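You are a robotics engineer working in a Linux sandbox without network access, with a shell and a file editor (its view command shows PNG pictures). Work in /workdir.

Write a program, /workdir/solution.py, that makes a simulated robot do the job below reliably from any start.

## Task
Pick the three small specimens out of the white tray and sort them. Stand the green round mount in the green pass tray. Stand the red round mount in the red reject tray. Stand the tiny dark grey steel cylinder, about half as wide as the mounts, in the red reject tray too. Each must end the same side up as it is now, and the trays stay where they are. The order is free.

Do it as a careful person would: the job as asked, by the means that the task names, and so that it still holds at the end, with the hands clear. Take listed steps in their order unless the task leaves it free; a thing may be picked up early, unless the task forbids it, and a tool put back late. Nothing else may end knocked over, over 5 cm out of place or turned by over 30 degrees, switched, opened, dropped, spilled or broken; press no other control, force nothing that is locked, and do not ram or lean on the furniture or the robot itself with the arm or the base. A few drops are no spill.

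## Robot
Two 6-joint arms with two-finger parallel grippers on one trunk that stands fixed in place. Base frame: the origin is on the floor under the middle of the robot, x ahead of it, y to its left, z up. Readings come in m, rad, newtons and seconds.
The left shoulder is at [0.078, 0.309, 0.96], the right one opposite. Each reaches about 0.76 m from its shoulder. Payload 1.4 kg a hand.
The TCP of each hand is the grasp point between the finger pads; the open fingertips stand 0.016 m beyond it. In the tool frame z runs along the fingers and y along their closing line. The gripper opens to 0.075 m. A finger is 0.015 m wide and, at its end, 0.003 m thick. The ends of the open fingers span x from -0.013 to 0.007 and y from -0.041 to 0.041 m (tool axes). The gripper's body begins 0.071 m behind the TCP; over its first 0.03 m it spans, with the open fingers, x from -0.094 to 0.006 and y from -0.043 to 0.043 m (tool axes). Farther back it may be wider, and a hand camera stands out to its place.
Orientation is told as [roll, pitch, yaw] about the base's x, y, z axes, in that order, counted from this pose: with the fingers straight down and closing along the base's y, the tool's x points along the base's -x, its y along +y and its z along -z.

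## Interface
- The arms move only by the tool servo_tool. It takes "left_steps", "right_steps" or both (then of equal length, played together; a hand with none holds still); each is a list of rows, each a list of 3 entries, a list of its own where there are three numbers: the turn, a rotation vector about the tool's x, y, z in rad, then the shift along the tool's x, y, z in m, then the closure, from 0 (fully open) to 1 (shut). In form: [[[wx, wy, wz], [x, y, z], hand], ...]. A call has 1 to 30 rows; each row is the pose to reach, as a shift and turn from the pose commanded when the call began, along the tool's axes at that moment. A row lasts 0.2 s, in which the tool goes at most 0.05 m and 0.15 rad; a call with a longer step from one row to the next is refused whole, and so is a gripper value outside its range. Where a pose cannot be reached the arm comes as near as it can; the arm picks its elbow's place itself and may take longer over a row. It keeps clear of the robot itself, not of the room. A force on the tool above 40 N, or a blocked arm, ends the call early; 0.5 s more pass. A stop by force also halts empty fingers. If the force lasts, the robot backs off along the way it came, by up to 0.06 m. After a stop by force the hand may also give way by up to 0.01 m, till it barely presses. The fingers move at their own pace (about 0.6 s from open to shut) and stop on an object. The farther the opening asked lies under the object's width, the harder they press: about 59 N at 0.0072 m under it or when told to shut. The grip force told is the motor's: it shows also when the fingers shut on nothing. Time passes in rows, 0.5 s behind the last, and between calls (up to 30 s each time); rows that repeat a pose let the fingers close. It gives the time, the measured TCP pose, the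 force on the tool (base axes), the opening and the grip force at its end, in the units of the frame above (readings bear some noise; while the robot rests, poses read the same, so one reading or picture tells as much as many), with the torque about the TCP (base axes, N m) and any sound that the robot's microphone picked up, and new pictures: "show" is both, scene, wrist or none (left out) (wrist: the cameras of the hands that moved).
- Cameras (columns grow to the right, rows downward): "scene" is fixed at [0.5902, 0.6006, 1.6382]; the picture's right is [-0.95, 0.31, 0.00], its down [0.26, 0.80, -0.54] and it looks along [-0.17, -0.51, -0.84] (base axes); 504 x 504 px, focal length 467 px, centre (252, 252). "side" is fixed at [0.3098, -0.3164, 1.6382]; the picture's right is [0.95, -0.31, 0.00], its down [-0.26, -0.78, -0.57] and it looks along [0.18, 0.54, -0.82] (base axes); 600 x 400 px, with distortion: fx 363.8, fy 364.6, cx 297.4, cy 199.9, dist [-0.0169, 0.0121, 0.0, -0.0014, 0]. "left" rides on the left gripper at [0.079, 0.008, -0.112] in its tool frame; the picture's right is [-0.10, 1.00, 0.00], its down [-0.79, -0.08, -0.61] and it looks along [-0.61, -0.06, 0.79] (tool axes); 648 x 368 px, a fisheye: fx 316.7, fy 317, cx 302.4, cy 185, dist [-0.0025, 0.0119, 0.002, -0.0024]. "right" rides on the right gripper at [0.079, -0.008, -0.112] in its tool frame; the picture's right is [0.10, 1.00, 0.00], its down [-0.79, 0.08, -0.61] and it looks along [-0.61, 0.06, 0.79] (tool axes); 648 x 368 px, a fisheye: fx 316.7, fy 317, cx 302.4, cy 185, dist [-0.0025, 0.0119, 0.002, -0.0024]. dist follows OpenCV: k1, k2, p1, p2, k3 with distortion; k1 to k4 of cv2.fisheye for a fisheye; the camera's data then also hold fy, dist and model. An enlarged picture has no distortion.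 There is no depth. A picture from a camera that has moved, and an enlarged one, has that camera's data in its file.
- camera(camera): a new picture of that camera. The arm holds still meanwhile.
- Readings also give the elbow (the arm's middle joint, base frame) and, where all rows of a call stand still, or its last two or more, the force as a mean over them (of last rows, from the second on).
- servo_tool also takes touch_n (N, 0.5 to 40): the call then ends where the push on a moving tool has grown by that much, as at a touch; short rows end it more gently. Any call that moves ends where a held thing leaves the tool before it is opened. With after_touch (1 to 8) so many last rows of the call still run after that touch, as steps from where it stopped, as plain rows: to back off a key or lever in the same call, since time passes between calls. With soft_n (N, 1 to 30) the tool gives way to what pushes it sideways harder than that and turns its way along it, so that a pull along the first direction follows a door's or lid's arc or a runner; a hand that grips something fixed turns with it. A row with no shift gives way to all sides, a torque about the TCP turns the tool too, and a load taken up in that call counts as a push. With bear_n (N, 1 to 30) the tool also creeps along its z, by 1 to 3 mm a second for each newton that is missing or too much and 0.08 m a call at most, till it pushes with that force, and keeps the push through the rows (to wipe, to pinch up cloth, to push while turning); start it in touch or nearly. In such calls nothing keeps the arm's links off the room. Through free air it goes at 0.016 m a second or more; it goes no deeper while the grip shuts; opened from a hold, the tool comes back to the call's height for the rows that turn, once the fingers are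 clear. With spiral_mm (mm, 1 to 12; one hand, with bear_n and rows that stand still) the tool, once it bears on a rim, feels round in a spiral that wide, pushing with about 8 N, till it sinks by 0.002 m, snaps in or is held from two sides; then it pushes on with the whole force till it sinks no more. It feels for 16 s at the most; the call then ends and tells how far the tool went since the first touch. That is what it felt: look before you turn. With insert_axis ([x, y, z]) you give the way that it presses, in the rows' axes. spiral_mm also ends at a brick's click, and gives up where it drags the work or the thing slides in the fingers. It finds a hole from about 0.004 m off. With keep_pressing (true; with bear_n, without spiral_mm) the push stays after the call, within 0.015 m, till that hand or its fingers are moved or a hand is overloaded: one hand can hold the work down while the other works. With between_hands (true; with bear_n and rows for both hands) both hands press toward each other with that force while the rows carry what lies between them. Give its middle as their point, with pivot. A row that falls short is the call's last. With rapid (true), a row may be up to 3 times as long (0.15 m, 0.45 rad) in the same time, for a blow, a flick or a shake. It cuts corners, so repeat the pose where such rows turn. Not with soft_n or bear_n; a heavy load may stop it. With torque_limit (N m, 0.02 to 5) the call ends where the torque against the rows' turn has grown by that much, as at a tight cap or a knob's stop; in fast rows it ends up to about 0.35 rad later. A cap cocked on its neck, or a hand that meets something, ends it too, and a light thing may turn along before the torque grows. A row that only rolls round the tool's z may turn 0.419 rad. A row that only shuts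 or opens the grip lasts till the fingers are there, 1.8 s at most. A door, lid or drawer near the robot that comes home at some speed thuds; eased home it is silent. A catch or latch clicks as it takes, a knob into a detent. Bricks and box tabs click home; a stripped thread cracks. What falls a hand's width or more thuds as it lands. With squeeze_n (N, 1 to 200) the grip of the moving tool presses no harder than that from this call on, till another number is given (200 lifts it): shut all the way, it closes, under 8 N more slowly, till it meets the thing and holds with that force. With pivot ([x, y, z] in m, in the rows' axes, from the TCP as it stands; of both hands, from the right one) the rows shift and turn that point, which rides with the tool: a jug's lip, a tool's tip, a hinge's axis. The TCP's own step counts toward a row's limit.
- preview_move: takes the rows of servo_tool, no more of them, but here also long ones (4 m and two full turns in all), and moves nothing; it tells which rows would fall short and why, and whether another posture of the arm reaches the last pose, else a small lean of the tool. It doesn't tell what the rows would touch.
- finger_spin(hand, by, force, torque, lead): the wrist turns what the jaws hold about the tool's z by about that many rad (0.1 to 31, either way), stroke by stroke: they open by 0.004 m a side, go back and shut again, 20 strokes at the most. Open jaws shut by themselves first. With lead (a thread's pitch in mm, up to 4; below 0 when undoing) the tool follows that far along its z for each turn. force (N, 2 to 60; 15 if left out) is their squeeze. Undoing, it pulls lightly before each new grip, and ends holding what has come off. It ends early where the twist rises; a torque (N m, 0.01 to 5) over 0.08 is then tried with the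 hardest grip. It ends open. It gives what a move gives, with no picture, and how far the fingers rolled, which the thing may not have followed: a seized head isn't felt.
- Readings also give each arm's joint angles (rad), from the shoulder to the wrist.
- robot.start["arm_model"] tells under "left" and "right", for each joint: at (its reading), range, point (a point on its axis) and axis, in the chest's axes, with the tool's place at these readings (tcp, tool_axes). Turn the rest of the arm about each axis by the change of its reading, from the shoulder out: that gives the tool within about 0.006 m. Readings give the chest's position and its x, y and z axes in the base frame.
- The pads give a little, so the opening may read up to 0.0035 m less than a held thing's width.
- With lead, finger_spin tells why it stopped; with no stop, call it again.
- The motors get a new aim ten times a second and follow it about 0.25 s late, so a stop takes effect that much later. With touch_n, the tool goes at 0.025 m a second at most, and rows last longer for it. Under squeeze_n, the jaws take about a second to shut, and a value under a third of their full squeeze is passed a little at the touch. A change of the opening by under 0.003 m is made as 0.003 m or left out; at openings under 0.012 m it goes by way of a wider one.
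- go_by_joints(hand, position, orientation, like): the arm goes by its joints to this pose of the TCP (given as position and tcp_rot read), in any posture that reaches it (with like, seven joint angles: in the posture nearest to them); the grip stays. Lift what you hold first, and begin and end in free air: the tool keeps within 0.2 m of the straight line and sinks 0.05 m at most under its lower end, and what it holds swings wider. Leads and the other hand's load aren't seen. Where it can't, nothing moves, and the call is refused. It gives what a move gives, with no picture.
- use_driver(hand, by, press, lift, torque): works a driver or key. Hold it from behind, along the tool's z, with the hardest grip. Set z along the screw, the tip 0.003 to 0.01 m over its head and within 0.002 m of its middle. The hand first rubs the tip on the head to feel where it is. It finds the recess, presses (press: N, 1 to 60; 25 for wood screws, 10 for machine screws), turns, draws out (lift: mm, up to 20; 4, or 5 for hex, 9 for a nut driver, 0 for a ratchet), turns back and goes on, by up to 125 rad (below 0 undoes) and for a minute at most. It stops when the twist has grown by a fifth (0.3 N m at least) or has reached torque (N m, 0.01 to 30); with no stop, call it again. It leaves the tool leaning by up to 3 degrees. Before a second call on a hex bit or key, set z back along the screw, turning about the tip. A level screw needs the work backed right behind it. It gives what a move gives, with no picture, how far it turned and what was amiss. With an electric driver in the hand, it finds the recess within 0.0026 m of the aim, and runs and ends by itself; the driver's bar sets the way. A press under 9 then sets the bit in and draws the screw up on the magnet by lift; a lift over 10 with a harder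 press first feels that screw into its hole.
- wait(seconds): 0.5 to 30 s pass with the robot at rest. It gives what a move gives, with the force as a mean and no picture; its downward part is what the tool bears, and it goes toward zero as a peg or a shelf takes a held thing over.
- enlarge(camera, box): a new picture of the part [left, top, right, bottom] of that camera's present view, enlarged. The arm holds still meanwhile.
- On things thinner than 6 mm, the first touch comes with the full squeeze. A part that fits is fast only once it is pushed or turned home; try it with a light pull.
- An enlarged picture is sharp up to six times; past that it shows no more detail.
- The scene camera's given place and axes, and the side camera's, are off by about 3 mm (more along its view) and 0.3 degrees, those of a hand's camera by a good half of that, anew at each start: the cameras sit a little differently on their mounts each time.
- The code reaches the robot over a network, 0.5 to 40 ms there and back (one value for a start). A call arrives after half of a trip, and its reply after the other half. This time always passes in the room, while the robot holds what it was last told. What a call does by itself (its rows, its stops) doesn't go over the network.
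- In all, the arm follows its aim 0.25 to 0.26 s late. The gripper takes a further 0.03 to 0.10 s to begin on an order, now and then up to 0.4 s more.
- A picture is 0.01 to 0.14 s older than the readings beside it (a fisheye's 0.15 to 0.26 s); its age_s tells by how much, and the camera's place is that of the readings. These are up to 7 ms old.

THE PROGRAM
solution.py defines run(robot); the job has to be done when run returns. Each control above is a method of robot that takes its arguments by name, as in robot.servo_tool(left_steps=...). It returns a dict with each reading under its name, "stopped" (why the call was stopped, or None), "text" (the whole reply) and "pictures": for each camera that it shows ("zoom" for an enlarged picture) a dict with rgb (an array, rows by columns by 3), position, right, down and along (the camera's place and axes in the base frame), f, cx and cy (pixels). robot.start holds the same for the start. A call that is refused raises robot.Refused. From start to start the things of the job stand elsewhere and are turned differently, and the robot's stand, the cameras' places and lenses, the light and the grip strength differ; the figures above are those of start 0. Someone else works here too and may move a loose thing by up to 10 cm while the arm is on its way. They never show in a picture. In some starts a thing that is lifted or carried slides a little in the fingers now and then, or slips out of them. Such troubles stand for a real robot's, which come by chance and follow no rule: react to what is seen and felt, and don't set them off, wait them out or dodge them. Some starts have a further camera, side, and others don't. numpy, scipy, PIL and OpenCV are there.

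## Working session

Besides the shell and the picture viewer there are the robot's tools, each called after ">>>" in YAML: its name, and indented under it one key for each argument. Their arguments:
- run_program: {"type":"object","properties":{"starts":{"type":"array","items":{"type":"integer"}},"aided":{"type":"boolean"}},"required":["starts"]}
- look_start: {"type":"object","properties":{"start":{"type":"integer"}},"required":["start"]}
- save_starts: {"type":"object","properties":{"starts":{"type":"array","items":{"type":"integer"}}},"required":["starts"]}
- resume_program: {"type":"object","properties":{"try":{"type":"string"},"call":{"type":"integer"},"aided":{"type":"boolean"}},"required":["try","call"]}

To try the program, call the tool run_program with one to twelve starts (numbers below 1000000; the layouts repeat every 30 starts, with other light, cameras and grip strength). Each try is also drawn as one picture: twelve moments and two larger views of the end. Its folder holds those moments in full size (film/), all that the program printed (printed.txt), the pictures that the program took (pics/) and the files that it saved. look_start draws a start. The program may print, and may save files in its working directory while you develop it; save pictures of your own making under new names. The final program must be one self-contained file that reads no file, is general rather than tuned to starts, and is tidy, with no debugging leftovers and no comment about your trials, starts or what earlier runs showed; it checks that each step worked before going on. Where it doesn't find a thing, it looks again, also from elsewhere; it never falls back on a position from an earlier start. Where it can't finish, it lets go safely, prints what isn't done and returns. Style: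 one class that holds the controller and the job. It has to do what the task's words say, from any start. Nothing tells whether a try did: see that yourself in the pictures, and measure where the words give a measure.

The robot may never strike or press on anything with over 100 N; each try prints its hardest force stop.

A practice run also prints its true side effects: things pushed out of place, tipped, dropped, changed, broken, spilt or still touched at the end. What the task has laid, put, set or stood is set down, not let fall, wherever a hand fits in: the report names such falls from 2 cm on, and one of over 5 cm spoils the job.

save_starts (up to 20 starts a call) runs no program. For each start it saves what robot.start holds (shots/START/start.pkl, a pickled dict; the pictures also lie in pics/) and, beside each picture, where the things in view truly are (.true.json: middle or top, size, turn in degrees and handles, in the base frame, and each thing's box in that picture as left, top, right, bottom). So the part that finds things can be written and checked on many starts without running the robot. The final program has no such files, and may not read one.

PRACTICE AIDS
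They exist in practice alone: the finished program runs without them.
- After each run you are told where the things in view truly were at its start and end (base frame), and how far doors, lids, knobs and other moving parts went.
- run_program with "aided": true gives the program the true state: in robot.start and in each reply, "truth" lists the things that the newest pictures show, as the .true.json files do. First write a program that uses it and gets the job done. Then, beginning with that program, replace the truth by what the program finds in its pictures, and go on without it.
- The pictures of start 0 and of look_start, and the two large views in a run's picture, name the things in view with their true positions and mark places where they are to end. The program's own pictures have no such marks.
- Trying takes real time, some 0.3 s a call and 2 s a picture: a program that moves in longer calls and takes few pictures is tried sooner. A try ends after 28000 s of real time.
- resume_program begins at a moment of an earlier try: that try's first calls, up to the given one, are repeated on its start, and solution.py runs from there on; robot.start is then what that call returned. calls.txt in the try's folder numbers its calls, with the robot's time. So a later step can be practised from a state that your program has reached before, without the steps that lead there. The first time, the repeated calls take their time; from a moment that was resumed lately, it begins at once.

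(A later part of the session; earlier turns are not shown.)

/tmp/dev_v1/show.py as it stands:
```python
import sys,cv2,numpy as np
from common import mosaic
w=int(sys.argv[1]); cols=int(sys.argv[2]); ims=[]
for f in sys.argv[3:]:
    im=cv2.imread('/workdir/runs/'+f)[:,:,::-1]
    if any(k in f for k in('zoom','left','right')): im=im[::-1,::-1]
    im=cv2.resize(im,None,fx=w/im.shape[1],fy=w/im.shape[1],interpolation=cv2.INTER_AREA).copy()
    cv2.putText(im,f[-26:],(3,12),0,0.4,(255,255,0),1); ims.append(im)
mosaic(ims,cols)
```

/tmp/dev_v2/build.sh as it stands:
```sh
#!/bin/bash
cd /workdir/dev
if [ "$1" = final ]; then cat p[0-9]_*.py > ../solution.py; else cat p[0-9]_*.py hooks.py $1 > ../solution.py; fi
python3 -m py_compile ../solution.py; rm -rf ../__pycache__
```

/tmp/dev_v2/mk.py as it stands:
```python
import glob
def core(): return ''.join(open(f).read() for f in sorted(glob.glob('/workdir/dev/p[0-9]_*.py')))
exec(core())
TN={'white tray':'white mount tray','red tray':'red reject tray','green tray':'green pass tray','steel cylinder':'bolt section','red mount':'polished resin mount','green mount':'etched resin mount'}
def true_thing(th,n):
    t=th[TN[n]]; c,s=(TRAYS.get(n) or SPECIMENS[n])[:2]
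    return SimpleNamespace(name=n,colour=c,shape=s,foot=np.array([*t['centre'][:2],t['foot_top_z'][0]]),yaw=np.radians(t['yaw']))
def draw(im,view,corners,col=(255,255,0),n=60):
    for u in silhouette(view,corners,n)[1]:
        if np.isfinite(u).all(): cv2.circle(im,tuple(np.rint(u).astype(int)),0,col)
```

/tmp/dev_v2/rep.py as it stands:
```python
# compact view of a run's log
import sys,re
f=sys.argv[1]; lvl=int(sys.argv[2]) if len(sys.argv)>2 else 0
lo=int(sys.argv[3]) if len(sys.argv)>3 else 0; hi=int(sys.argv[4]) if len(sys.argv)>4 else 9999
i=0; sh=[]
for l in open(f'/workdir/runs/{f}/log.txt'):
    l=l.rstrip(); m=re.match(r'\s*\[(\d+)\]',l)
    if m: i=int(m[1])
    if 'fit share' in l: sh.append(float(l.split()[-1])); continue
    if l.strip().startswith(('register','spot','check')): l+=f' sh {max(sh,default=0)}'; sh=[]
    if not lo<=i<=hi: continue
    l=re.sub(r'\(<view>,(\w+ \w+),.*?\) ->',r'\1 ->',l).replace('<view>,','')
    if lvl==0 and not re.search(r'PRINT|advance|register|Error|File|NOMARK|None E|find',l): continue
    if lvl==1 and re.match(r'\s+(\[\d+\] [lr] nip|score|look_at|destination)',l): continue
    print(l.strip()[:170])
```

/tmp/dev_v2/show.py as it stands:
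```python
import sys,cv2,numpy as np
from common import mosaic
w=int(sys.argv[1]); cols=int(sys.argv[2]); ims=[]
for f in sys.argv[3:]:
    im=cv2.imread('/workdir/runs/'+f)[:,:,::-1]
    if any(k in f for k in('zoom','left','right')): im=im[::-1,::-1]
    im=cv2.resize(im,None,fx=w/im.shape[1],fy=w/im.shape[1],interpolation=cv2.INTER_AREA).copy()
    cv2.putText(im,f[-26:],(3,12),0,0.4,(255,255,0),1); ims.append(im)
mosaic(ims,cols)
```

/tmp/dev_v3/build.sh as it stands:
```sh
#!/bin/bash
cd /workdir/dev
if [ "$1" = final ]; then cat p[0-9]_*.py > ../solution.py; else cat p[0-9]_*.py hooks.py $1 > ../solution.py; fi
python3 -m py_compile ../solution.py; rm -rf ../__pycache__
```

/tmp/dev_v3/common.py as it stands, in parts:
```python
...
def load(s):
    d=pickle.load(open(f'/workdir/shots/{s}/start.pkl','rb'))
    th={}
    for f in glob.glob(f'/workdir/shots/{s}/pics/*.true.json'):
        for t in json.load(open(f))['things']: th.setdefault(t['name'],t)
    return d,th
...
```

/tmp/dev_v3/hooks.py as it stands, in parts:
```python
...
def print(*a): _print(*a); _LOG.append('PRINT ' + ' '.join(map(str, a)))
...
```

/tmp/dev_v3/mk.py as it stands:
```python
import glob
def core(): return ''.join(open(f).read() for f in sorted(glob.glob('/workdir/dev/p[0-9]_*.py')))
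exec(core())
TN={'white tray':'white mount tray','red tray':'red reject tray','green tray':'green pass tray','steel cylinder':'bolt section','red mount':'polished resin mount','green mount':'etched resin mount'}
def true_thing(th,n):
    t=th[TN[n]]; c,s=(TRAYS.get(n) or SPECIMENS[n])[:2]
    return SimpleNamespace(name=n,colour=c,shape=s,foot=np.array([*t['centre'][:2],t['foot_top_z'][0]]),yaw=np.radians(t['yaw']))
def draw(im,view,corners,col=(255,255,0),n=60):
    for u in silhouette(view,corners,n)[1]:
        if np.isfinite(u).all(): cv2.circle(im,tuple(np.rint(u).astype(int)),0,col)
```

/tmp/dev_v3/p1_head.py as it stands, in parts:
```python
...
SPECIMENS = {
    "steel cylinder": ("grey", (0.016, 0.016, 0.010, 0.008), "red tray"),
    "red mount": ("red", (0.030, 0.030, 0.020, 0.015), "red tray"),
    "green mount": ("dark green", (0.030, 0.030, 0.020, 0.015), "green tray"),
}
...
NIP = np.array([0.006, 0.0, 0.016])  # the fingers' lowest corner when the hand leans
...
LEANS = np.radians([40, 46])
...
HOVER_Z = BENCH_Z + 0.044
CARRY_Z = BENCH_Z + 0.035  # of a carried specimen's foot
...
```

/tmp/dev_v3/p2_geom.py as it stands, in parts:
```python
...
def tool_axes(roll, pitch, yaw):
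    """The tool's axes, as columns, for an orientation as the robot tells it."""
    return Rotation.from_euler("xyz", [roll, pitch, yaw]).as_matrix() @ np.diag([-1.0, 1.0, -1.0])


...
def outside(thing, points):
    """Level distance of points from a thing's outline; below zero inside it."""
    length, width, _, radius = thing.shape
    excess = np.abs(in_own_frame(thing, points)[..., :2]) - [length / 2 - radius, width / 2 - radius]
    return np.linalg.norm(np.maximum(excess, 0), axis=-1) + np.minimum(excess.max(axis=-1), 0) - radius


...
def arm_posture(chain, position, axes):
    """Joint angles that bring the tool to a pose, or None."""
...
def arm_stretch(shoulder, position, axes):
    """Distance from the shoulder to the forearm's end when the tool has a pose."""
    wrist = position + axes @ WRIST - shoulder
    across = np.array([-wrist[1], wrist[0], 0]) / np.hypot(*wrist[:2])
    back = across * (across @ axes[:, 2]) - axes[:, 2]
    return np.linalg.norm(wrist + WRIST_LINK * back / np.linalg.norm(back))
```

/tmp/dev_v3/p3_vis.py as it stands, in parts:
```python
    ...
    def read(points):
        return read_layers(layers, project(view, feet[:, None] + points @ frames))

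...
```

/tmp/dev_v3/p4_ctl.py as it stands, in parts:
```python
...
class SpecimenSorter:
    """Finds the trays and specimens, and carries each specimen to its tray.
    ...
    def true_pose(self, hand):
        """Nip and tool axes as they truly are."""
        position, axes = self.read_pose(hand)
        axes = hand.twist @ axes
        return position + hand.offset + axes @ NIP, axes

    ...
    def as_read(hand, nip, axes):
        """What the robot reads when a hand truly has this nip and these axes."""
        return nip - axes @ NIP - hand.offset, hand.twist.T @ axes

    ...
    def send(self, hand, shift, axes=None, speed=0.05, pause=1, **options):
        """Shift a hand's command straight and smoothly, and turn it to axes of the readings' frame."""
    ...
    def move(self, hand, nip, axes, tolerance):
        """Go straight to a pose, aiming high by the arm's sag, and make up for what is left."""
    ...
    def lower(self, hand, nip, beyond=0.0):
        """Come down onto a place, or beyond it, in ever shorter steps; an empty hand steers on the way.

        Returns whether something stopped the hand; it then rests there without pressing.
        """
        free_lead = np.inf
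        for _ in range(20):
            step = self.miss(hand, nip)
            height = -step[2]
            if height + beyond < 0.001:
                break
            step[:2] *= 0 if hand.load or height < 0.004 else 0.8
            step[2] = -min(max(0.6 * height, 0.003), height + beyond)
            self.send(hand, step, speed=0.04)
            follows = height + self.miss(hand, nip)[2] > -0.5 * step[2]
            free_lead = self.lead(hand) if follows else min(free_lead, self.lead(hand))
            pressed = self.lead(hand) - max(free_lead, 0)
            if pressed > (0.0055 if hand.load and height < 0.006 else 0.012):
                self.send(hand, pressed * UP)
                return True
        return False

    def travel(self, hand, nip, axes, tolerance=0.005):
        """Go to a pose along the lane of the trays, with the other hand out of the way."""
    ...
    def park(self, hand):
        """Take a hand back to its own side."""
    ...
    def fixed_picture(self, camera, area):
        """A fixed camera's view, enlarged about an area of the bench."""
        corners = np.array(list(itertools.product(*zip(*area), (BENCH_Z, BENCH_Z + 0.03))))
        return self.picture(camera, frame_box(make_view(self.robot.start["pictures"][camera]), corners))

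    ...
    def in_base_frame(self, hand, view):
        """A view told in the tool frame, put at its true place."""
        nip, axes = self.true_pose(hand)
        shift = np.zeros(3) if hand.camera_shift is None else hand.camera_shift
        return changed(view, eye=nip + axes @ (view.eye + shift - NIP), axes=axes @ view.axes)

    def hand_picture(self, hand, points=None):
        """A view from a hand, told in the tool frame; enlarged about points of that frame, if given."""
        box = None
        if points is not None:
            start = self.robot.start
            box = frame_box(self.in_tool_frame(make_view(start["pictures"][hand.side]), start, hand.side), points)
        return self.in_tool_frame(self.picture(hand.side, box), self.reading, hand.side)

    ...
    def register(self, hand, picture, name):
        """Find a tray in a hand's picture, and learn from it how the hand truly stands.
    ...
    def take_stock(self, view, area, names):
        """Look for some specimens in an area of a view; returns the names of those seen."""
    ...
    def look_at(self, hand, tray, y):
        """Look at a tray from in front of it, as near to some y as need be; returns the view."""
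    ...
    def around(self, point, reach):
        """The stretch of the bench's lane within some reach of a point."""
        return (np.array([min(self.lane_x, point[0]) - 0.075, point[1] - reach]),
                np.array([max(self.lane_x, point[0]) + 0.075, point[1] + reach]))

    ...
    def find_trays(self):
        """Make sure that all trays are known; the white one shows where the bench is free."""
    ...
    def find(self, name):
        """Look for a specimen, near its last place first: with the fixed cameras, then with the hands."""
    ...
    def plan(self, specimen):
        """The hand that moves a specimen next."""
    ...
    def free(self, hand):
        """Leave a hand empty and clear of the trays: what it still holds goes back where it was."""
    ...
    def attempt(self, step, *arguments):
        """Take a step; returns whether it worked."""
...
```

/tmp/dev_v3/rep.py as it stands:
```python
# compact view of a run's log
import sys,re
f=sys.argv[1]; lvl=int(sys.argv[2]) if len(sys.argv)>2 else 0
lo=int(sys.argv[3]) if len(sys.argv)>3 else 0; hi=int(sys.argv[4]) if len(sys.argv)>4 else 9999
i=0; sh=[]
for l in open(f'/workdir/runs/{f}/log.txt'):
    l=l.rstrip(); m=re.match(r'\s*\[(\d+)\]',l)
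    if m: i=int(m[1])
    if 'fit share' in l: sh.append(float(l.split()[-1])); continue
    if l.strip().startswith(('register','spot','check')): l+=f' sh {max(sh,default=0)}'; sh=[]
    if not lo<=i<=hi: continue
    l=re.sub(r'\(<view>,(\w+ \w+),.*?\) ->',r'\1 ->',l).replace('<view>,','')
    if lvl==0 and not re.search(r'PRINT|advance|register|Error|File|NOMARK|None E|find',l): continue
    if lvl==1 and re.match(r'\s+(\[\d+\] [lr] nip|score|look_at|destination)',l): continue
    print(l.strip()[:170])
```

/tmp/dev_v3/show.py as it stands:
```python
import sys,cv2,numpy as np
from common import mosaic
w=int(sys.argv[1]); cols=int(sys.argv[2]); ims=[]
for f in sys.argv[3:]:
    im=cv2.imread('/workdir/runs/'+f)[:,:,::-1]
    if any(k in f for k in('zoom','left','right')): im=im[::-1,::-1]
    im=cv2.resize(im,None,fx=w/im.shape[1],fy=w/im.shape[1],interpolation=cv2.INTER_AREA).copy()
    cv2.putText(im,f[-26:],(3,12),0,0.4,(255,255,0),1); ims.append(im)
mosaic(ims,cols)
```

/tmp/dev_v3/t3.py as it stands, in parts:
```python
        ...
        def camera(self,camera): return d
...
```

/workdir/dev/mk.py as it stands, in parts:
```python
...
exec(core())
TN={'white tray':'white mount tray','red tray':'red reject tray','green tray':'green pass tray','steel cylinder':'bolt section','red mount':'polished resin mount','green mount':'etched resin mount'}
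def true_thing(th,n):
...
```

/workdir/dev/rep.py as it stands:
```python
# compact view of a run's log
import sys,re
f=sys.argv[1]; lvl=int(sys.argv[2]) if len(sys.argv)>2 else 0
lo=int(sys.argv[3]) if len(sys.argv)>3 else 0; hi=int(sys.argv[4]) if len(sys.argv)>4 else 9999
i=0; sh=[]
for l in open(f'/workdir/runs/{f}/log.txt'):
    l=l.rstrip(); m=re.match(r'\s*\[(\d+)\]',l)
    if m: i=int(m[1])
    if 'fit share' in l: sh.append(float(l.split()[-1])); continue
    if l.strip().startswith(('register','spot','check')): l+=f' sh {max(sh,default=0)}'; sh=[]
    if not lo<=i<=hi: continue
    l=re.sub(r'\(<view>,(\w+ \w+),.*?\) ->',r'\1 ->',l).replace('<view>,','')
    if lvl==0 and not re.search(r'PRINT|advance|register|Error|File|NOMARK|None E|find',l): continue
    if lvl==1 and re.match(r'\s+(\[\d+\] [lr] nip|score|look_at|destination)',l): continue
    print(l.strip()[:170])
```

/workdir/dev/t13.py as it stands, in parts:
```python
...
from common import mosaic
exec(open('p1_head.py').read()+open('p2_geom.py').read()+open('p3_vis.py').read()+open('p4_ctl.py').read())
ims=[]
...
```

```bash
cd /workdir/dev; python3 rep.py 010_start11 2 26 80 | cut -c1-160 | grep -v "score\|spot green" | head -90; cat > t19.py <<'E'
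from common import load
from mk import *
d,th=load(1); S=SpecimenSorter(SimpleNamespace(start=d)); h=S.hands[0]
for x in (0.42,0.47,0.52):
  for y in (0.0,0.15,0.3,0.45):
    row=[]
    for L in (0,10,20,30,46,55,60,65,70,75,80):
        nip=np.array([x,y,.812]); ax=tool_axes(0,-np.radians(L),0)
        q=arm_posture(h.chain,*S.as_read(h,nip,ax))
        row.append('   -  ' if q is None else f'{arm_stretch(h.shoulder,*S.as_read(h,nip,ax))*100:.0f}/{q[3]:.1f}')
    print(x,y,' '.join(f'{r:>8}' for r in row))
E
python3 t19.py
```

```text
[26] r nip [436.7, -30.0, 825.1] lag [-1.9, -4.2, -8.4] F [0.6, -0.9, -2.3] gap 0.0147 26.9
[27] r nip [437.1, -29.2, 838.0] lag [-1.6, -3.4, -7.8] F [0.2, -0.3, -2.6] gap 0.0147 27.2
[27] t33.3 place (R)
destination (R,<steel cylinder [440.5, -25.4, 804.0] 0  [0.94 0.78 0.  ]>,<grip 40 -0 0.0025 0.030>) -> <choice [403.6, -201.2, 804.0] <grip 40 -0 0.0025 0.030>
[28] r nip [403.2, -200.2, 844.8] lag [-0.3, 1.1, -2.7] F [1.8, 1.6, -0.7] gap 0.0147 26.6
[29] pic {'camera': 'right'}
register (R,red tray) -> True E [0.1, -2.6, 1.7] d [-0.8, 2.6, 7.9] nip [398.9, -204.8, 846.3] <red tray [433.6, -191.2, 800.0] 15  > sh 0.91
destination (R,<steel cylinder [440.5, -25.4, 804.0] 0  [0.94 0.78 0.  ]>,<grip 40 -0 0.0025 0.030>) -> <choice [403.6, -201.2, 804.0] <grip 40 -0 0.0025 0.030>
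[29] t36.4 set_down (R,[403.6, -201.2, 804.0],<grip 40 -0 0.0025 0.030>)
[30] r nip [402.1, -201.5, 847.0] lag [-1.6, -0.2, -0.5] F [-4.5, -0.7, -0.1] gap 0.0147 26.6
[31] r nip [404.8, -200.8, 826.9] lag [1.1, 0.5, 3.7] F [-0.7, 0.7, 2.1] gap 0.0147 26.8
[32] r nip [405.4, -200.8, 814.7] lag [1.7, 0.5, 3.7] F [-0.3, 1.0, 1.3] gap 0.0147 26.8
[33] r nip [405.0, -201.1, 810.1] lag [1.3, 0.2, 4.0] F [-0.8, 0.4, 2.2] gap 0.0147 26.8
[34] r nip [405.1, -200.9, 806.6] lag [1.4, 0.4, 3.5] F [-0.1, 0.7, 1.7] gap 0.0147 26.8
[35] r nip [406.2, -200.6, 804.1] lag [2.4, 0.7, 4.0] F [0.0, 0.6, 2.2] gap 0.0147 26.6
[36] r nip [409.5, -199.6, 804.0] lag [5.5, 1.6, 6.8] F [-1.6, 1.1, 4.3] gap 0.0147 26.5
[37] r nip [412.1, -198.6, 803.7] lag [8.0, 2.5, 9.4] F [-1.3, 0.9, 5.1] gap 0.0147 26.8
[38] r nip [414.6, -198.1, 803.7] lag [10.3, 3.0, 12.4] F [-0.4, 1.2, 5.7] gap 0.0147 27.0
[39] r nip [413.7, -198.2, 803.5] lag [9.4, 2.9, 3.8] F [0.8, 1.9, -1.4] gap 0.0147 26.5
lower (R,[403.6, -201.2, 806.5]) -> True
[40] r nip [412.9, -198.5, 803.6] lag [8.7, 2.6, 3.9] F [3.7, 1.5, -3.1] gap 0.0256 0.0
[41] r nip [400.1, -202.9, 833.8] lag [-3.4, -1.5, -5.9] F [-0.6, -0.1, -3.3] gap 0.0258 0.1
[42] r nip [400.1, -203.1, 844.3] lag [-3.4, -1.7, -5.6] F [-0.5, 0.0, -2.7] gap 0.0258 0.0
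[43] pic {'camera': 'right', 'box': [240, 10, 398, 168]}
spot steel cylinder -> <steel cylinder [412.6, -201.1, 804.4] 0  [0.99 0.86 0.  ]> sh 0
[43] t51.6 advance (red mount)
destination (L,<red mount [491.4, 22.2, 804.0] 0  [0.99 0.8  0.  ]>,<grip 40 -0 0.005 0.044>) -> <choice [443.6, -171.2, 804.0] <grip 40 -45 0.005 0.044> 0.337>
destination (R,<red mount [491.4, 22.2, 804.0] 0  [0.99 0.8  0.  ]>,<grip 40 -0 0.005 0.044>) -> <choice [453.6, -181.2, 804.0] <grip 40 -0 0.005 0.044> 0.228>
plan (<red mount [491.4, 22.2, 804.0] 0  [0.99 0.8  0.  ]>) -> R
[43] t51.6 look_at (R,<white tray [462.3, 22.2, 800.0] 90  >,0.022)
[44] r nip [365.9, 20.6, 895.4] lag [-1.3, -1.7, 0.4] F [-2.6, -6.0, -0.7] gap 0.0258 0.0
[45] pic {'camera': 'right'}
register (R,white tray) -> True E [1.5, -0.9, 2.0] d [4.6, 6.2, 3.6] nip [370.9, 24.6, 890.9] <white tray [462.3, 22.2, 800.0] 90  > sh 1.0
look_at (R,<white tray [462.3, 22.2, 800.0] 90  >,0.022) -> <view>
spot red mount -> <red mount [491.0, 21.8, 803.3] 0  [0.99 0.79 0.  ]> sh 0
destination (L,<red mount [491.0, 21.8, 804.0] 0  [0.99 0.79 0.  ]>,<grip 40 -0 0.005 0.044>) -> <choice [443.6, -171.2, 804.0] <grip 40 -45 0.005 0.044> 0.337>
destination (R,<red mount [491.0, 21.8, 804.0] 0  [0.99 0.79 0.  ]>,<grip 40 -0 0.005 0.044>) -> <choice [453.6, -181.2, 804.0] <grip 40 -0 0.005 0.044> 0.228>
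plan (<red mount [491.0, 21.8, 804.0] 0  [0.99 0.79 0.  ]>) -> R
[45] t54.3 pick (R,red mount)
[46] r nip [371.1, 24.6, 891.0] lag [-1.1, -1.7, 0.5] F [-0.7, -1.7, -0.5] gap 0.0437 0.0
[47] r nip [486.9, 20.3, 856.9] lag [-4.1, -1.4, 2.9] F [-4.2, -4.2, -0.3] gap 0.0437 0.0
[48] r nip [490.4, 21.7, 853.3] lag [-3.9, -1.2, 3.3] F [-3.5, -3.8, 0.0] gap 0.0437 0.2
[49] pic {'camera': 'right', 'box': [229, 0, 396, 167]}
spot red mount -> <red mount [490.1, 22.9, 801.4] 0  [0.98 0.81 0.  ]> sh 0
measure (R,red mount) -> None E [1.5, -0.9, 2.0] d [4.6, 6.2, 6.2] nip [490.4, 21.7, 855.9]
approach (R,red mount) -> <grip 40 -0 0.005 0.044>
[50] r nip [495.5, 25.8, 841.5] lag [1.2, 1.7, 9.7] F [-0.1, -0.5, 3.1] gap 0.0437 0.2
[51] r nip [492.5, 23.7, 829.0] lag [2.6, 1.9, 9.6] F [-0.2, 0.7, 2.4] gap 0.0437 0.0
[52] r nip [490.1, 22.6, 822.7] lag [2.1, 1.5, 8.1] F [1.4, -0.3, 1.7] gap 0.0437 0.0
[53] r nip [489.7, 22.2, 820.5] lag [1.8, 1.1, 7.6] F [-1.9, -1.9, 2.5] gap 0.0437 0.1
lower (R,[490.1, 22.9, 821.0]) -> False
[54] pic {'camera': 'right', 'box': [216, 24, 402, 210]}
spot red mount -> <red mount [488.6, 23.7, 803.3] 0  [0.82 0.83 0.  ]> sh 0
measure (R,red mount) -> None E [1.5, -0.9, 2.0] d [4.6, 6.2, 7.1] nip [489.7, 22.2, 821.4]
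[55] r nip [489.0, 22.9, 814.6] lag [1.5, 0.5, 8.2] F [0.1, -0.4, 1.8] gap 0.0437 0.1
[56] r nip [488.0, 22.1, 808.6] lag [0.4, -0.8, 5.6] F [-3.2, -2.1, 0.4] gap 0.0437 0.0
lower (R,[489.2, 23.7, 809.0]) -> False
[57] r nip [489.8, 24.2, 809.1] lag [2.1, 1.2, 6.1] F [-0.2, -0.7, 1.2] gap 0.0286 25.7
[58] r nip [483.9, 18.7, 821.1] lag [-3.4, -3.9, -12.7] F [0.5, 0.2, -2.3] gap 0.0286 26.3
[59] r nip [484.9, 19.0, 840.3] lag [-2.5, -3.6, -12.4] F [-0.2, -0.4, -2.0] gap 0.0286 25.7
[59] t71.4 place (R)
destination (R,<red mount [489.2, 23.7, 804.0] 0  [0.82 0.83 0.  ]>,<grip 40 -0 0.005 0.044>) -> <choice [453.6, -181.2, 804.0] <grip 40 -0 0.005 0.044> 0.228>
[60] r nip [462.4, 17.6, 845.0] lag [0.3, -1.4, -7.7] F [3.4, 3.6, -0.2] gap 0.0286 25.7
[61] r nip [402.2, -181.6, 849.7] lag [-1.2, -0.3, -2.6] F [2.6, 2.7, 0.2] gap 0.0286 26.1
[62] pic {'camera': 'right'}
register (R,red tray) -> True E [0.3, -2.5, 1.6] d [0.2, 6.2, 7.5] nip [398.2, -182.0, 850.3] <red tray [433.6, -191.2, 800.0] 15  > sh 0.85
spot steel cylinder -> <steel cylinder [414.3, -198.7, 804.0] 0  [0.99 0.91 0.  ]> sh 0
destination (R,<red mount [489.2, 23.7, 804.0] 0  [0.82 0.83 0.  ]>,<grip 40 -0 0.005 0.044>) -> <choice [453.6, -181.2, 804.0] <grip 40 -0 0.005 0.044> 0.234>
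[62] t76.0 set_down (R,[453.6, -181.2, 804.0],<grip 40 -0 0.005 0.044>)
[63] r nip [451.9, -181.8, 850.8] lag [-1.8, -0.6, -1.6] F [-3.6, -0.7, 0.0] gap 0.0286 26.4
[64] r nip [454.1, -180.8, 831.4] lag [0.4, 0.4, 4.1] F [0.3, 0.2, 2.2] gap 0.0286 26.0
[65] r nip [454.7, -180.4, 818.3] lag [1.0, 0.8, 4.4] F [-0.1, 0.0, 2.4] gap 0.0286 26.1
[66] r nip [454.6, -180.0, 812.6] lag [0.9, 1.2, 4.3] F [0.4, 0.8, 1.9] gap 0.0286 25.6
[67] r nip [454.4, -180.4, 809.9] lag [0.7, 0.8, 4.6] F [-0.2, 0.9, 1.3] gap 0.0286 26.1
[68] r nip [454.3, -180.8, 806.5] lag [0.6, 0.4, 4.2] F [0.2, 0.8, 1.7] gap 0.0286 25.2
[69] r nip [456.7, -179.4, 805.9] lag [2.8, 1.7, 6.6] F [0.1, 0.2, 2.4] gap 0.0286 26.1
[70] r nip [459.8, -178.8, 805.9] lag [5.7, 2.2, 9.5] F [-2.0, 0.6, 3.8] gap 0.0286 25.9
[71] r nip [463.2, -177.6, 805.7] lag [9.0, 3.4, 12.2] F [-1.4, 1.2, 3.9] gap 0.0286 26.1
[72] r nip [463.3, -177.6, 805.9] lag [9.0, 3.4, 4.4] F [0.5, -0.2, -0.4] gap 0.0286 25.7
lower (R,[453.6, -181.2, 809.0]) -> True
[73] r nip [457.8, -179.6, 803.5] lag [3.9, 1.5, 2.2] F [-1.4, -0.5, -1.0] gap 0.0397 0.2
[74] r nip [450.0, -182.2, 835.3] lag [-3.4, -0.9, -6.4] F [0.0, -0.1, -1.7] gap 0.0397 0.1
[75] r nip [451.6, -181.5, 844.6] lag [-1.9, -0.2, -5.8] F [0.2, 0.3, -2.0] gap 0.0397 0.1
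[76] pic {'camera': 'right', 'box': [237, 7, 397, 167]}
spot red mount -> <red mount [460.1, -177.4, 803.4] 0  [0.89 0.67 0.  ]> sh 0
[76] t92.4 advance (green mount)
destination (L,<green mount [438.6, 75.0, 804.0] 0  [0.99 0.88 0.  ]>,<grip 40 -45 0.005 0.038>) -> <choice [462.3, 22.2, 804.0] <grip 40 -0 0.005 0.044> 0.574>
destination (R,<green mount [438.6, 75.0, 804.0] 0  [0.99 0.88 0.  ]>,<grip 40 60 0.005 0.038>) -> <choice [432.6, -372.7, 804.0] <grip 40 -0 0.005 0.044> 0.212
plan (<green mount [438.6, 75.0, 804.0] 0  [0.99 0.88 0.  ]>) -> R
[76] t92.4 look_at (R,<white tray [462.3, 22.2, 800.0] 90  >,0.075)
0.42 0.0   52/1.3   49/1.0   45/0.7   42/0.5   37/0.1  34/-0.2  32/-0.3  31/-0.5  30/-0.7  29/-0.9  29/-1.1
0.42 0.15   45/1.0   41/0.7   37/0.5   33/0.2  26/-0.2  23/-0.5  21/-0.7  20/-0.9  19/-1.2  18/-1.4      -  
0.42 0.3   42/0.9   38/0.7   34/0.4   29/0.1  22/-0.4  18/-0.7  16/-0.9  15/-1.2  14/-1.4      -        -  
0.42 0.45   45/1.0   41/0.7   37/0.5   33/0.2  26/-0.2  23/-0.5  21/-0.7  20/-0.9  19/-1.2  18/-1.4      -  
0.47 0.0      -     52/1.2   49/0.8   45/0.6   40/0.1  37/-0.2  35/-0.3  34/-0.5  33/-0.7  32/-0.9  32/-1.1
0.47 0.15   50/1.2   46/0.8   41/0.6   37/0.3  30/-0.2  27/-0.5  25/-0.7  24/-0.9  23/-1.1  22/-1.3      -  
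0.47 0.3   47/1.1   43/0.8   39/0.5   34/0.2  27/-0.3  23/-0.6  21/-0.8  20/-1.1  19/-1.3  18/-1.5      -  
0.47 0.45   50/1.2   46/0.8   41/0.6   37/0.3  30/-0.2  27/-0.5  25/-0.7  24/-0.9  23/-1.1  22/-1.3      -  
0.52 0.0      -        -     53/1.1   49/0.7   43/0.2  40/-0.1  39/-0.3  37/-0.5  36/-0.7  35/-0.8  35/-1.0
0.52 0.15      -     50/1.0   46/0.7   42/0.4  35/-0.1  31/-0.4  30/-0.6  28/-0.8  27/-1.0  26/-1.2  26/-1.4
0.52 0.3   52/1.3   48/0.9   43/0.6   39/0.3  32/-0.2  28/-0.6  26/-0.7  25/-0.9  24/-1.1  23/-1.3      -  
0.52 0.45      -     50/1.0   46/0.7   42/0.4  35/-0.1  31/-0.4  30/-0.6  28/-0.8  27/-1.0  26/-1.2  26/-1.4
```

```bash
cd /workdir/dev; python3 rep.py 010_start11 2 77 130 | cut -c1-150 | grep -v "score\|destination\|lower\|plan" | head -70; python3 show.py 420 3 010_start11/film/$(ls ../runs/010_start11/film | sed -n 6p) 010_start11/film/$(ls ../runs/010_start11/film | sed -n 8p) 010_start11/film/$(ls ../runs/010_start11/film | sed -n 9p); ls ../runs/010_start11/film
```

```text
[77] r nip [366.2, 20.0, 895.9] lag [-1.0, -2.4, 0.9] F [-2.0, -4.4, -0.7] gap 0.0397 0.0
[78] pic {'camera': 'right'}
register (R,white tray) -> True E [1.4, -0.9, 1.9] d [4.6, 6.9, 3.2] nip [370.2, 21.0, 891.4] <white tray [462.3, 22.2, 800.0] 90  > sh 1.0
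look_at (R,<white tray [462.3, 22.2, 800.0] 90  >,0.075) -> <view>
spot green mount -> <green mount [437.2, 74.8, 802.0] 0  [0.99 0.87 0.  ]> sh 0
[78] t95.1 pick (R,green mount)
[79] r nip [370.2, 21.1, 891.5] lag [-1.0, -2.3, 1.0] F [-1.4, -3.1, -0.8] gap 0.0397 0.0
[80] r nip [436.6, 75.9, 858.9] lag [-0.8, 1.1, 4.9] F [-3.4, -2.1, -0.1] gap 0.0397 0.1
[81] r nip [437.7, 75.6, 855.0] lag [-0.1, 1.6, 6.5] F [-1.6, -0.2, 1.5] gap 0.0397 0.1
[82] pic {'camera': 'right', 'box': [215, 0, 385, 170]}
spot green mount -> <green mount [431.3, 77.0, 797.9] 0  [0.94 0.8  0.  ]> sh 0
measure (R,green mount) -> None E [1.4, -0.9, 1.9] d [4.6, 6.9, 9.3] nip [437.7, 75.6, 861.1]
approach (R,green mount) -> <grip 40 60 0.005 0.038>
[83] r nip [434.3, 75.2, 838.7] lag [1.5, 0.1, 8.1] F [1.0, 0.2, 1.3] gap 0.0397 0.1
[84] r nip [433.6, 75.8, 827.8] lag [3.2, -0.8, 7.9] F [3.1, 2.8, 1.1] gap 0.0397 0.1
[85] r nip [432.2, 77.4, 823.9] lag [3.6, -0.1, 8.0] F [0.9, -0.9, 1.4] gap 0.0397 0.1
[86] r nip [430.9, 78.0, 820.3] lag [2.3, 0.5, 7.3] F [1.4, -0.2, 1.5] gap 0.0397 0.0
[87] pic {'camera': 'right', 'box': [199, 17, 384, 202]}
spot green mount -> <green mount [431.1, 79.3, 803.6] 0  [0.99 0.75 0.  ]> sh 0
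measure (R,green mount) -> None E [1.4, -0.9, 1.9] d [4.6, 6.9, 9.1] nip [430.9, 78.0, 820.1]
[88] r nip [431.1, 78.1, 814.5] lag [2.7, 0.4, 8.4] F [0.4, 0.2, 1.6] gap 0.0397 0.1
[89] r nip [431.7, 78.6, 811.5] lag [3.7, 0.9, 8.7] F [0.4, -0.7, 1.9] gap 0.0397 0.0
[90] r nip [430.8, 77.8, 808.2] lag [2.8, 0.1, 7.9] F [-0.3, -1.0, 1.5] gap 0.0397 0.1
[91] r nip [430.7, 78.1, 807.7] lag [2.7, 0.3, 7.4] F [-1.4, -3.1, 1.9] gap 0.0291 25.8
[92] r nip [424.7, 72.3, 821.1] lag [-2.8, -5.0, -11.2] F [1.2, -0.2, -3.0] gap 0.029 26.4
[93] r nip [425.3, 73.2, 840.3] lag [-2.3, -4.1, -10.9] F [-0.3, -1.1, -2.9] gap 0.029 25.6
[93] t114.5 place (R)
[94] r nip [398.7, -371.4, 848.2] lag [-3.7, 1.3, -2.7] F [-1.2, 1.9, 0.5] gap 0.029 25.6
[95] pic {'camera': 'right'}
register (R,green tray) -> True E [-1.5, -3.0, 0.9] d [-0.6, -4.2, 10.4] nip [394.2, -383.4, 849.7] <green tray [432.6, -372.7, 800.0] 92  > sh 0.64
[95] t120.9 set_down (R,[432.6, -372.7, 804.0],<grip 40 -0 0.005 0.044>)
[96] r nip [430.5, -373.9, 850.4] lag [-2.1, -1.1, -0.5] F [-2.9, 0.5, 0.0] gap 0.029 32.0
[97] r nip [432.6, -374.6, 829.0] lag [-0.0, -1.8, 2.9] F [-0.6, 0.5, 2.2] gap 0.029 32.1
[98] r nip [433.3, -374.6, 816.9] lag [0.7, -1.8, 2.8] F [-0.3, -0.2, 2.1] gap 0.029 31.9
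[99] r nip [433.2, -374.5, 812.6] lag [0.5, -1.7, 3.2] F [0.4, -1.2, 2.1] gap 0.029 31.2
[100] r nip [433.1, -374.5, 809.7] lag [0.4, -1.7, 3.3] F [-0.3, 0.8, 1.4] gap 0.029 32.2
[101] r nip [435.4, -375.0, 807.7] lag [2.6, -2.2, 4.3] F [1.0, -1.1, 3.2] gap 0.029 31.7
[102] r nip [439.0, -375.8, 807.7] lag [6.0, -3.0, 7.2] F [-0.3, -0.7, 3.2] gap 0.029 31.7
[103] r nip [441.8, -376.8, 807.2] lag [8.6, -3.9, 9.6] F [-1.0, 0.0, 4.7] gap 0.029 31.2
[104] r nip [444.2, -377.4, 807.2] lag [10.8, -4.5, 12.5] F [0.1, 0.0, 5.1] gap 0.029 31.5
[105] r nip [442.9, -377.4, 807.3] lag [9.6, -4.5, 4.5] F [0.2, 0.6, -0.6] gap 0.029 31.2
[106] r nip [438.8, -376.7, 805.3] lag [5.8, -3.8, 2.6] F [1.0, -0.1, -0.9] gap 0.0398 0.1
[107] r nip [429.0, -373.4, 835.7] lag [-3.4, -0.7, -5.5] F [0.3, 0.2, -2.4] gap 0.0398 0.0
[108] r nip [429.0, -373.4, 843.5] lag [-3.4, -0.7, -6.0] F [-0.6, -0.9, -2.4] gap 0.0398 0.3
[109] pic {'camera': 'right', 'box': [220, 10, 379, 169]}
spot green mount -> <green mount [443.2, -377.1, 803.7] 0  [0.84 0.62 0.  ]> sh 0
[110] r nip [389.4, -373.1, 891.3] lag [4.2, -0.3, 0.2] F [3.4, -0.5, -0.1] gap 0.0398 0.0
[111] r nip [279.4, -449.1, 965.5] lag [-0.4, 0.8, -4.4] F [0.6, 1.6, -2.8] gap 0.0398 0.0
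[112] pic {'camera': 'scene'}
[113] pic {'camera': 'side'}
survey (green tray) -> None <white tray [462.3, 22.2, 800.0] 90  > <red tray [433.6, -191.2, 800.0] 15  > <green tray [432.6, -372.7, 800.0] 92  >
[114] pic {'camera': 'scene'}
[115] pic {'camera': 'side'}
survey (red tray) -> None <white tray [462.3, 22.2, 800.0] 90  > <red tray [433.6, -191.2, 800.0] 15  > <green tray [432.6, -372.7, 800.0] 92  >
[115] t140.1 advance (steel cylinder)
[115] t140.1 find (steel cylinder)
[116] pic {'camera': 'scene', 'box': [208, 255, 397, 444]}
spot steel cylinder -> <steel cylinder [412.4, -200.9, 803.8] 0  [0.89 0.82 0.  ]> sh 0.87
[116] t140.1 advance (red mount)
[116] t140.1 find (red mount)
[117] pic {'camera': 'scene', 'box': [215, 246, 401, 432]}
spot red mount -> <red mount [458.8, -182.3, 805.0] 0  [0.76 0.74 0.  ]> sh 0
[117] t140.1 advance (green mount)
[117] t140.1 find (green mount)
[118] pic {'camera': 'scene', 'box': [135, 282, 357, 504]}
spot green mount -> <green mount [442.0, -377.5, 804.3] 0  [0.68 0.68 0.  ]> sh 0
00_0s.png
01_6s.png
02_13s.png
03_31s.png
04_42s.png
05_60s.png
06_71s.png
07_90s.png
08_101s.png
09_121s.png
10_134s.png
11_141s.png
```

```bash
cd /workdir/dev; python3 - <<'E'
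s=open('p4_ctl.py').read()
s=s.replace("if pressed > (0.0055 if hand.load and height < 0.006 else 0.012):","if pressed > (np.clip(0.002 + height, 0.002, 0.012) if hand.load else 0.012):")
open('p4_ctl.py','w').write(s)
E
cat > x_drop.py <<'E'
# experiment: drop each specimen on a rim, then take pictures of it
TN={'steel cylinder':'bolt section','red mount':'polished resin mount','green mount':'etched resin mount'}
def _exp(self):
    rng=np.random.default_rng(int(abs(self.reading['left_position'][0])*1e6+abs(self.reading['right_position'][1])*1e5)+SEED)
    data=[]
    self.find_trays()
    for name in SPECIMENS:
      try:
        for k in range(3):
            if name not in self.things: self.find(name)
            foot=self.things[name].foot; hand=self.plan(self.things[name]); white=self.things['white tray']
            view=self.look_at(hand,white,foot[1]); self.take_stock(view,self.around(foot,0.13),[name])
            if self.attempt(self.pick,hand,name): break
            self.free(hand)
        red=self.things['red tray']; r=hand.load.shape[0]/2
        tray=[white,red,red][rng.integers(3)]
        ys=np.arange(-0.12,0.12,0.001); x=self.lane_x+rng.uniform(-0.025,0.015)
        P=np.c_[np.full(len(ys),x),tray.foot[1]+ys,np.full(len(ys),CARRY_Z+hand.grip.lift)]
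        ins=P[outside(tray,P)<-0.002]; p=ins[0 if tray is white else rng.choice([0,-1])].copy(); p[1]+=rng.uniform(-0.9,0.9)*r
        ax=tool_axes(0,-hand.grip.lean,0)
        self.travel(hand,p-[0.03,0,0],ax); self.register(hand,self.hand_picture(hand),tray.name)
        self.move(hand,p+[0,0.012,0],ax,0.002); z=self.true_pose(hand)[0]
        hand.load=None; hand.gap=0.06; self.send(hand,np.array([0,-0.04,0]),speed=0.08,pause=3)
        self.park(hand)
        o=self.robot.camera(camera='scene'); tr=[t for t in o['truth'] if t['name']==TN[name]] if isinstance(o['truth'],list) else o['truth']
        if not tr: tr=[t for t in self.robot.camera(camera='side')['truth'] if t['name']==TN[name]]
        print(name,tray.name,z.round(3),{k:v for k,v in tr[0].items() if k not in('box','name','boxes')})
        c=np.array(tr[0]['centre']); e=dict(name=name,truth=tr[0],views=[]); data.append(e)
        area=self.around(c,0.09)
        for cam in self.fixed_cameras: e['views'].append(('fixed',self.fixed_picture(cam,(area[0]-0.02,area[1]+0.02))))
        e['views'].append(('wide',self.look_at(hand,tray,c[1])))
        self.travel(hand,np.r_[c[:2],HOVER_Z+0.005],tool_axes(0,-LEANS[1],0))
        nip,axes=self.true_pose(hand); region=np.r_[c[:2],0.804]+np.array(list(itertools.product((-0.03,0.03),(-0.035,0.035),(0,0.03))))
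        e['views'].append(('close',self.in_base_frame(hand,self.hand_picture(hand,(region-nip)@axes+NIP))))
        e['things']=dict(self.things); e['back_x']=self.back_x
        for _,v in e['views']: v.rgb=v.rgb.astype(np.uint8)
      except RuntimeError as t: print('exp',t)
    _pk.dump(data,open('drops.pkl','wb'))
SEED=0
SpecimenSorter.run=_exp
E
./build.sh x_drop.py
```

```text
(no output)
```

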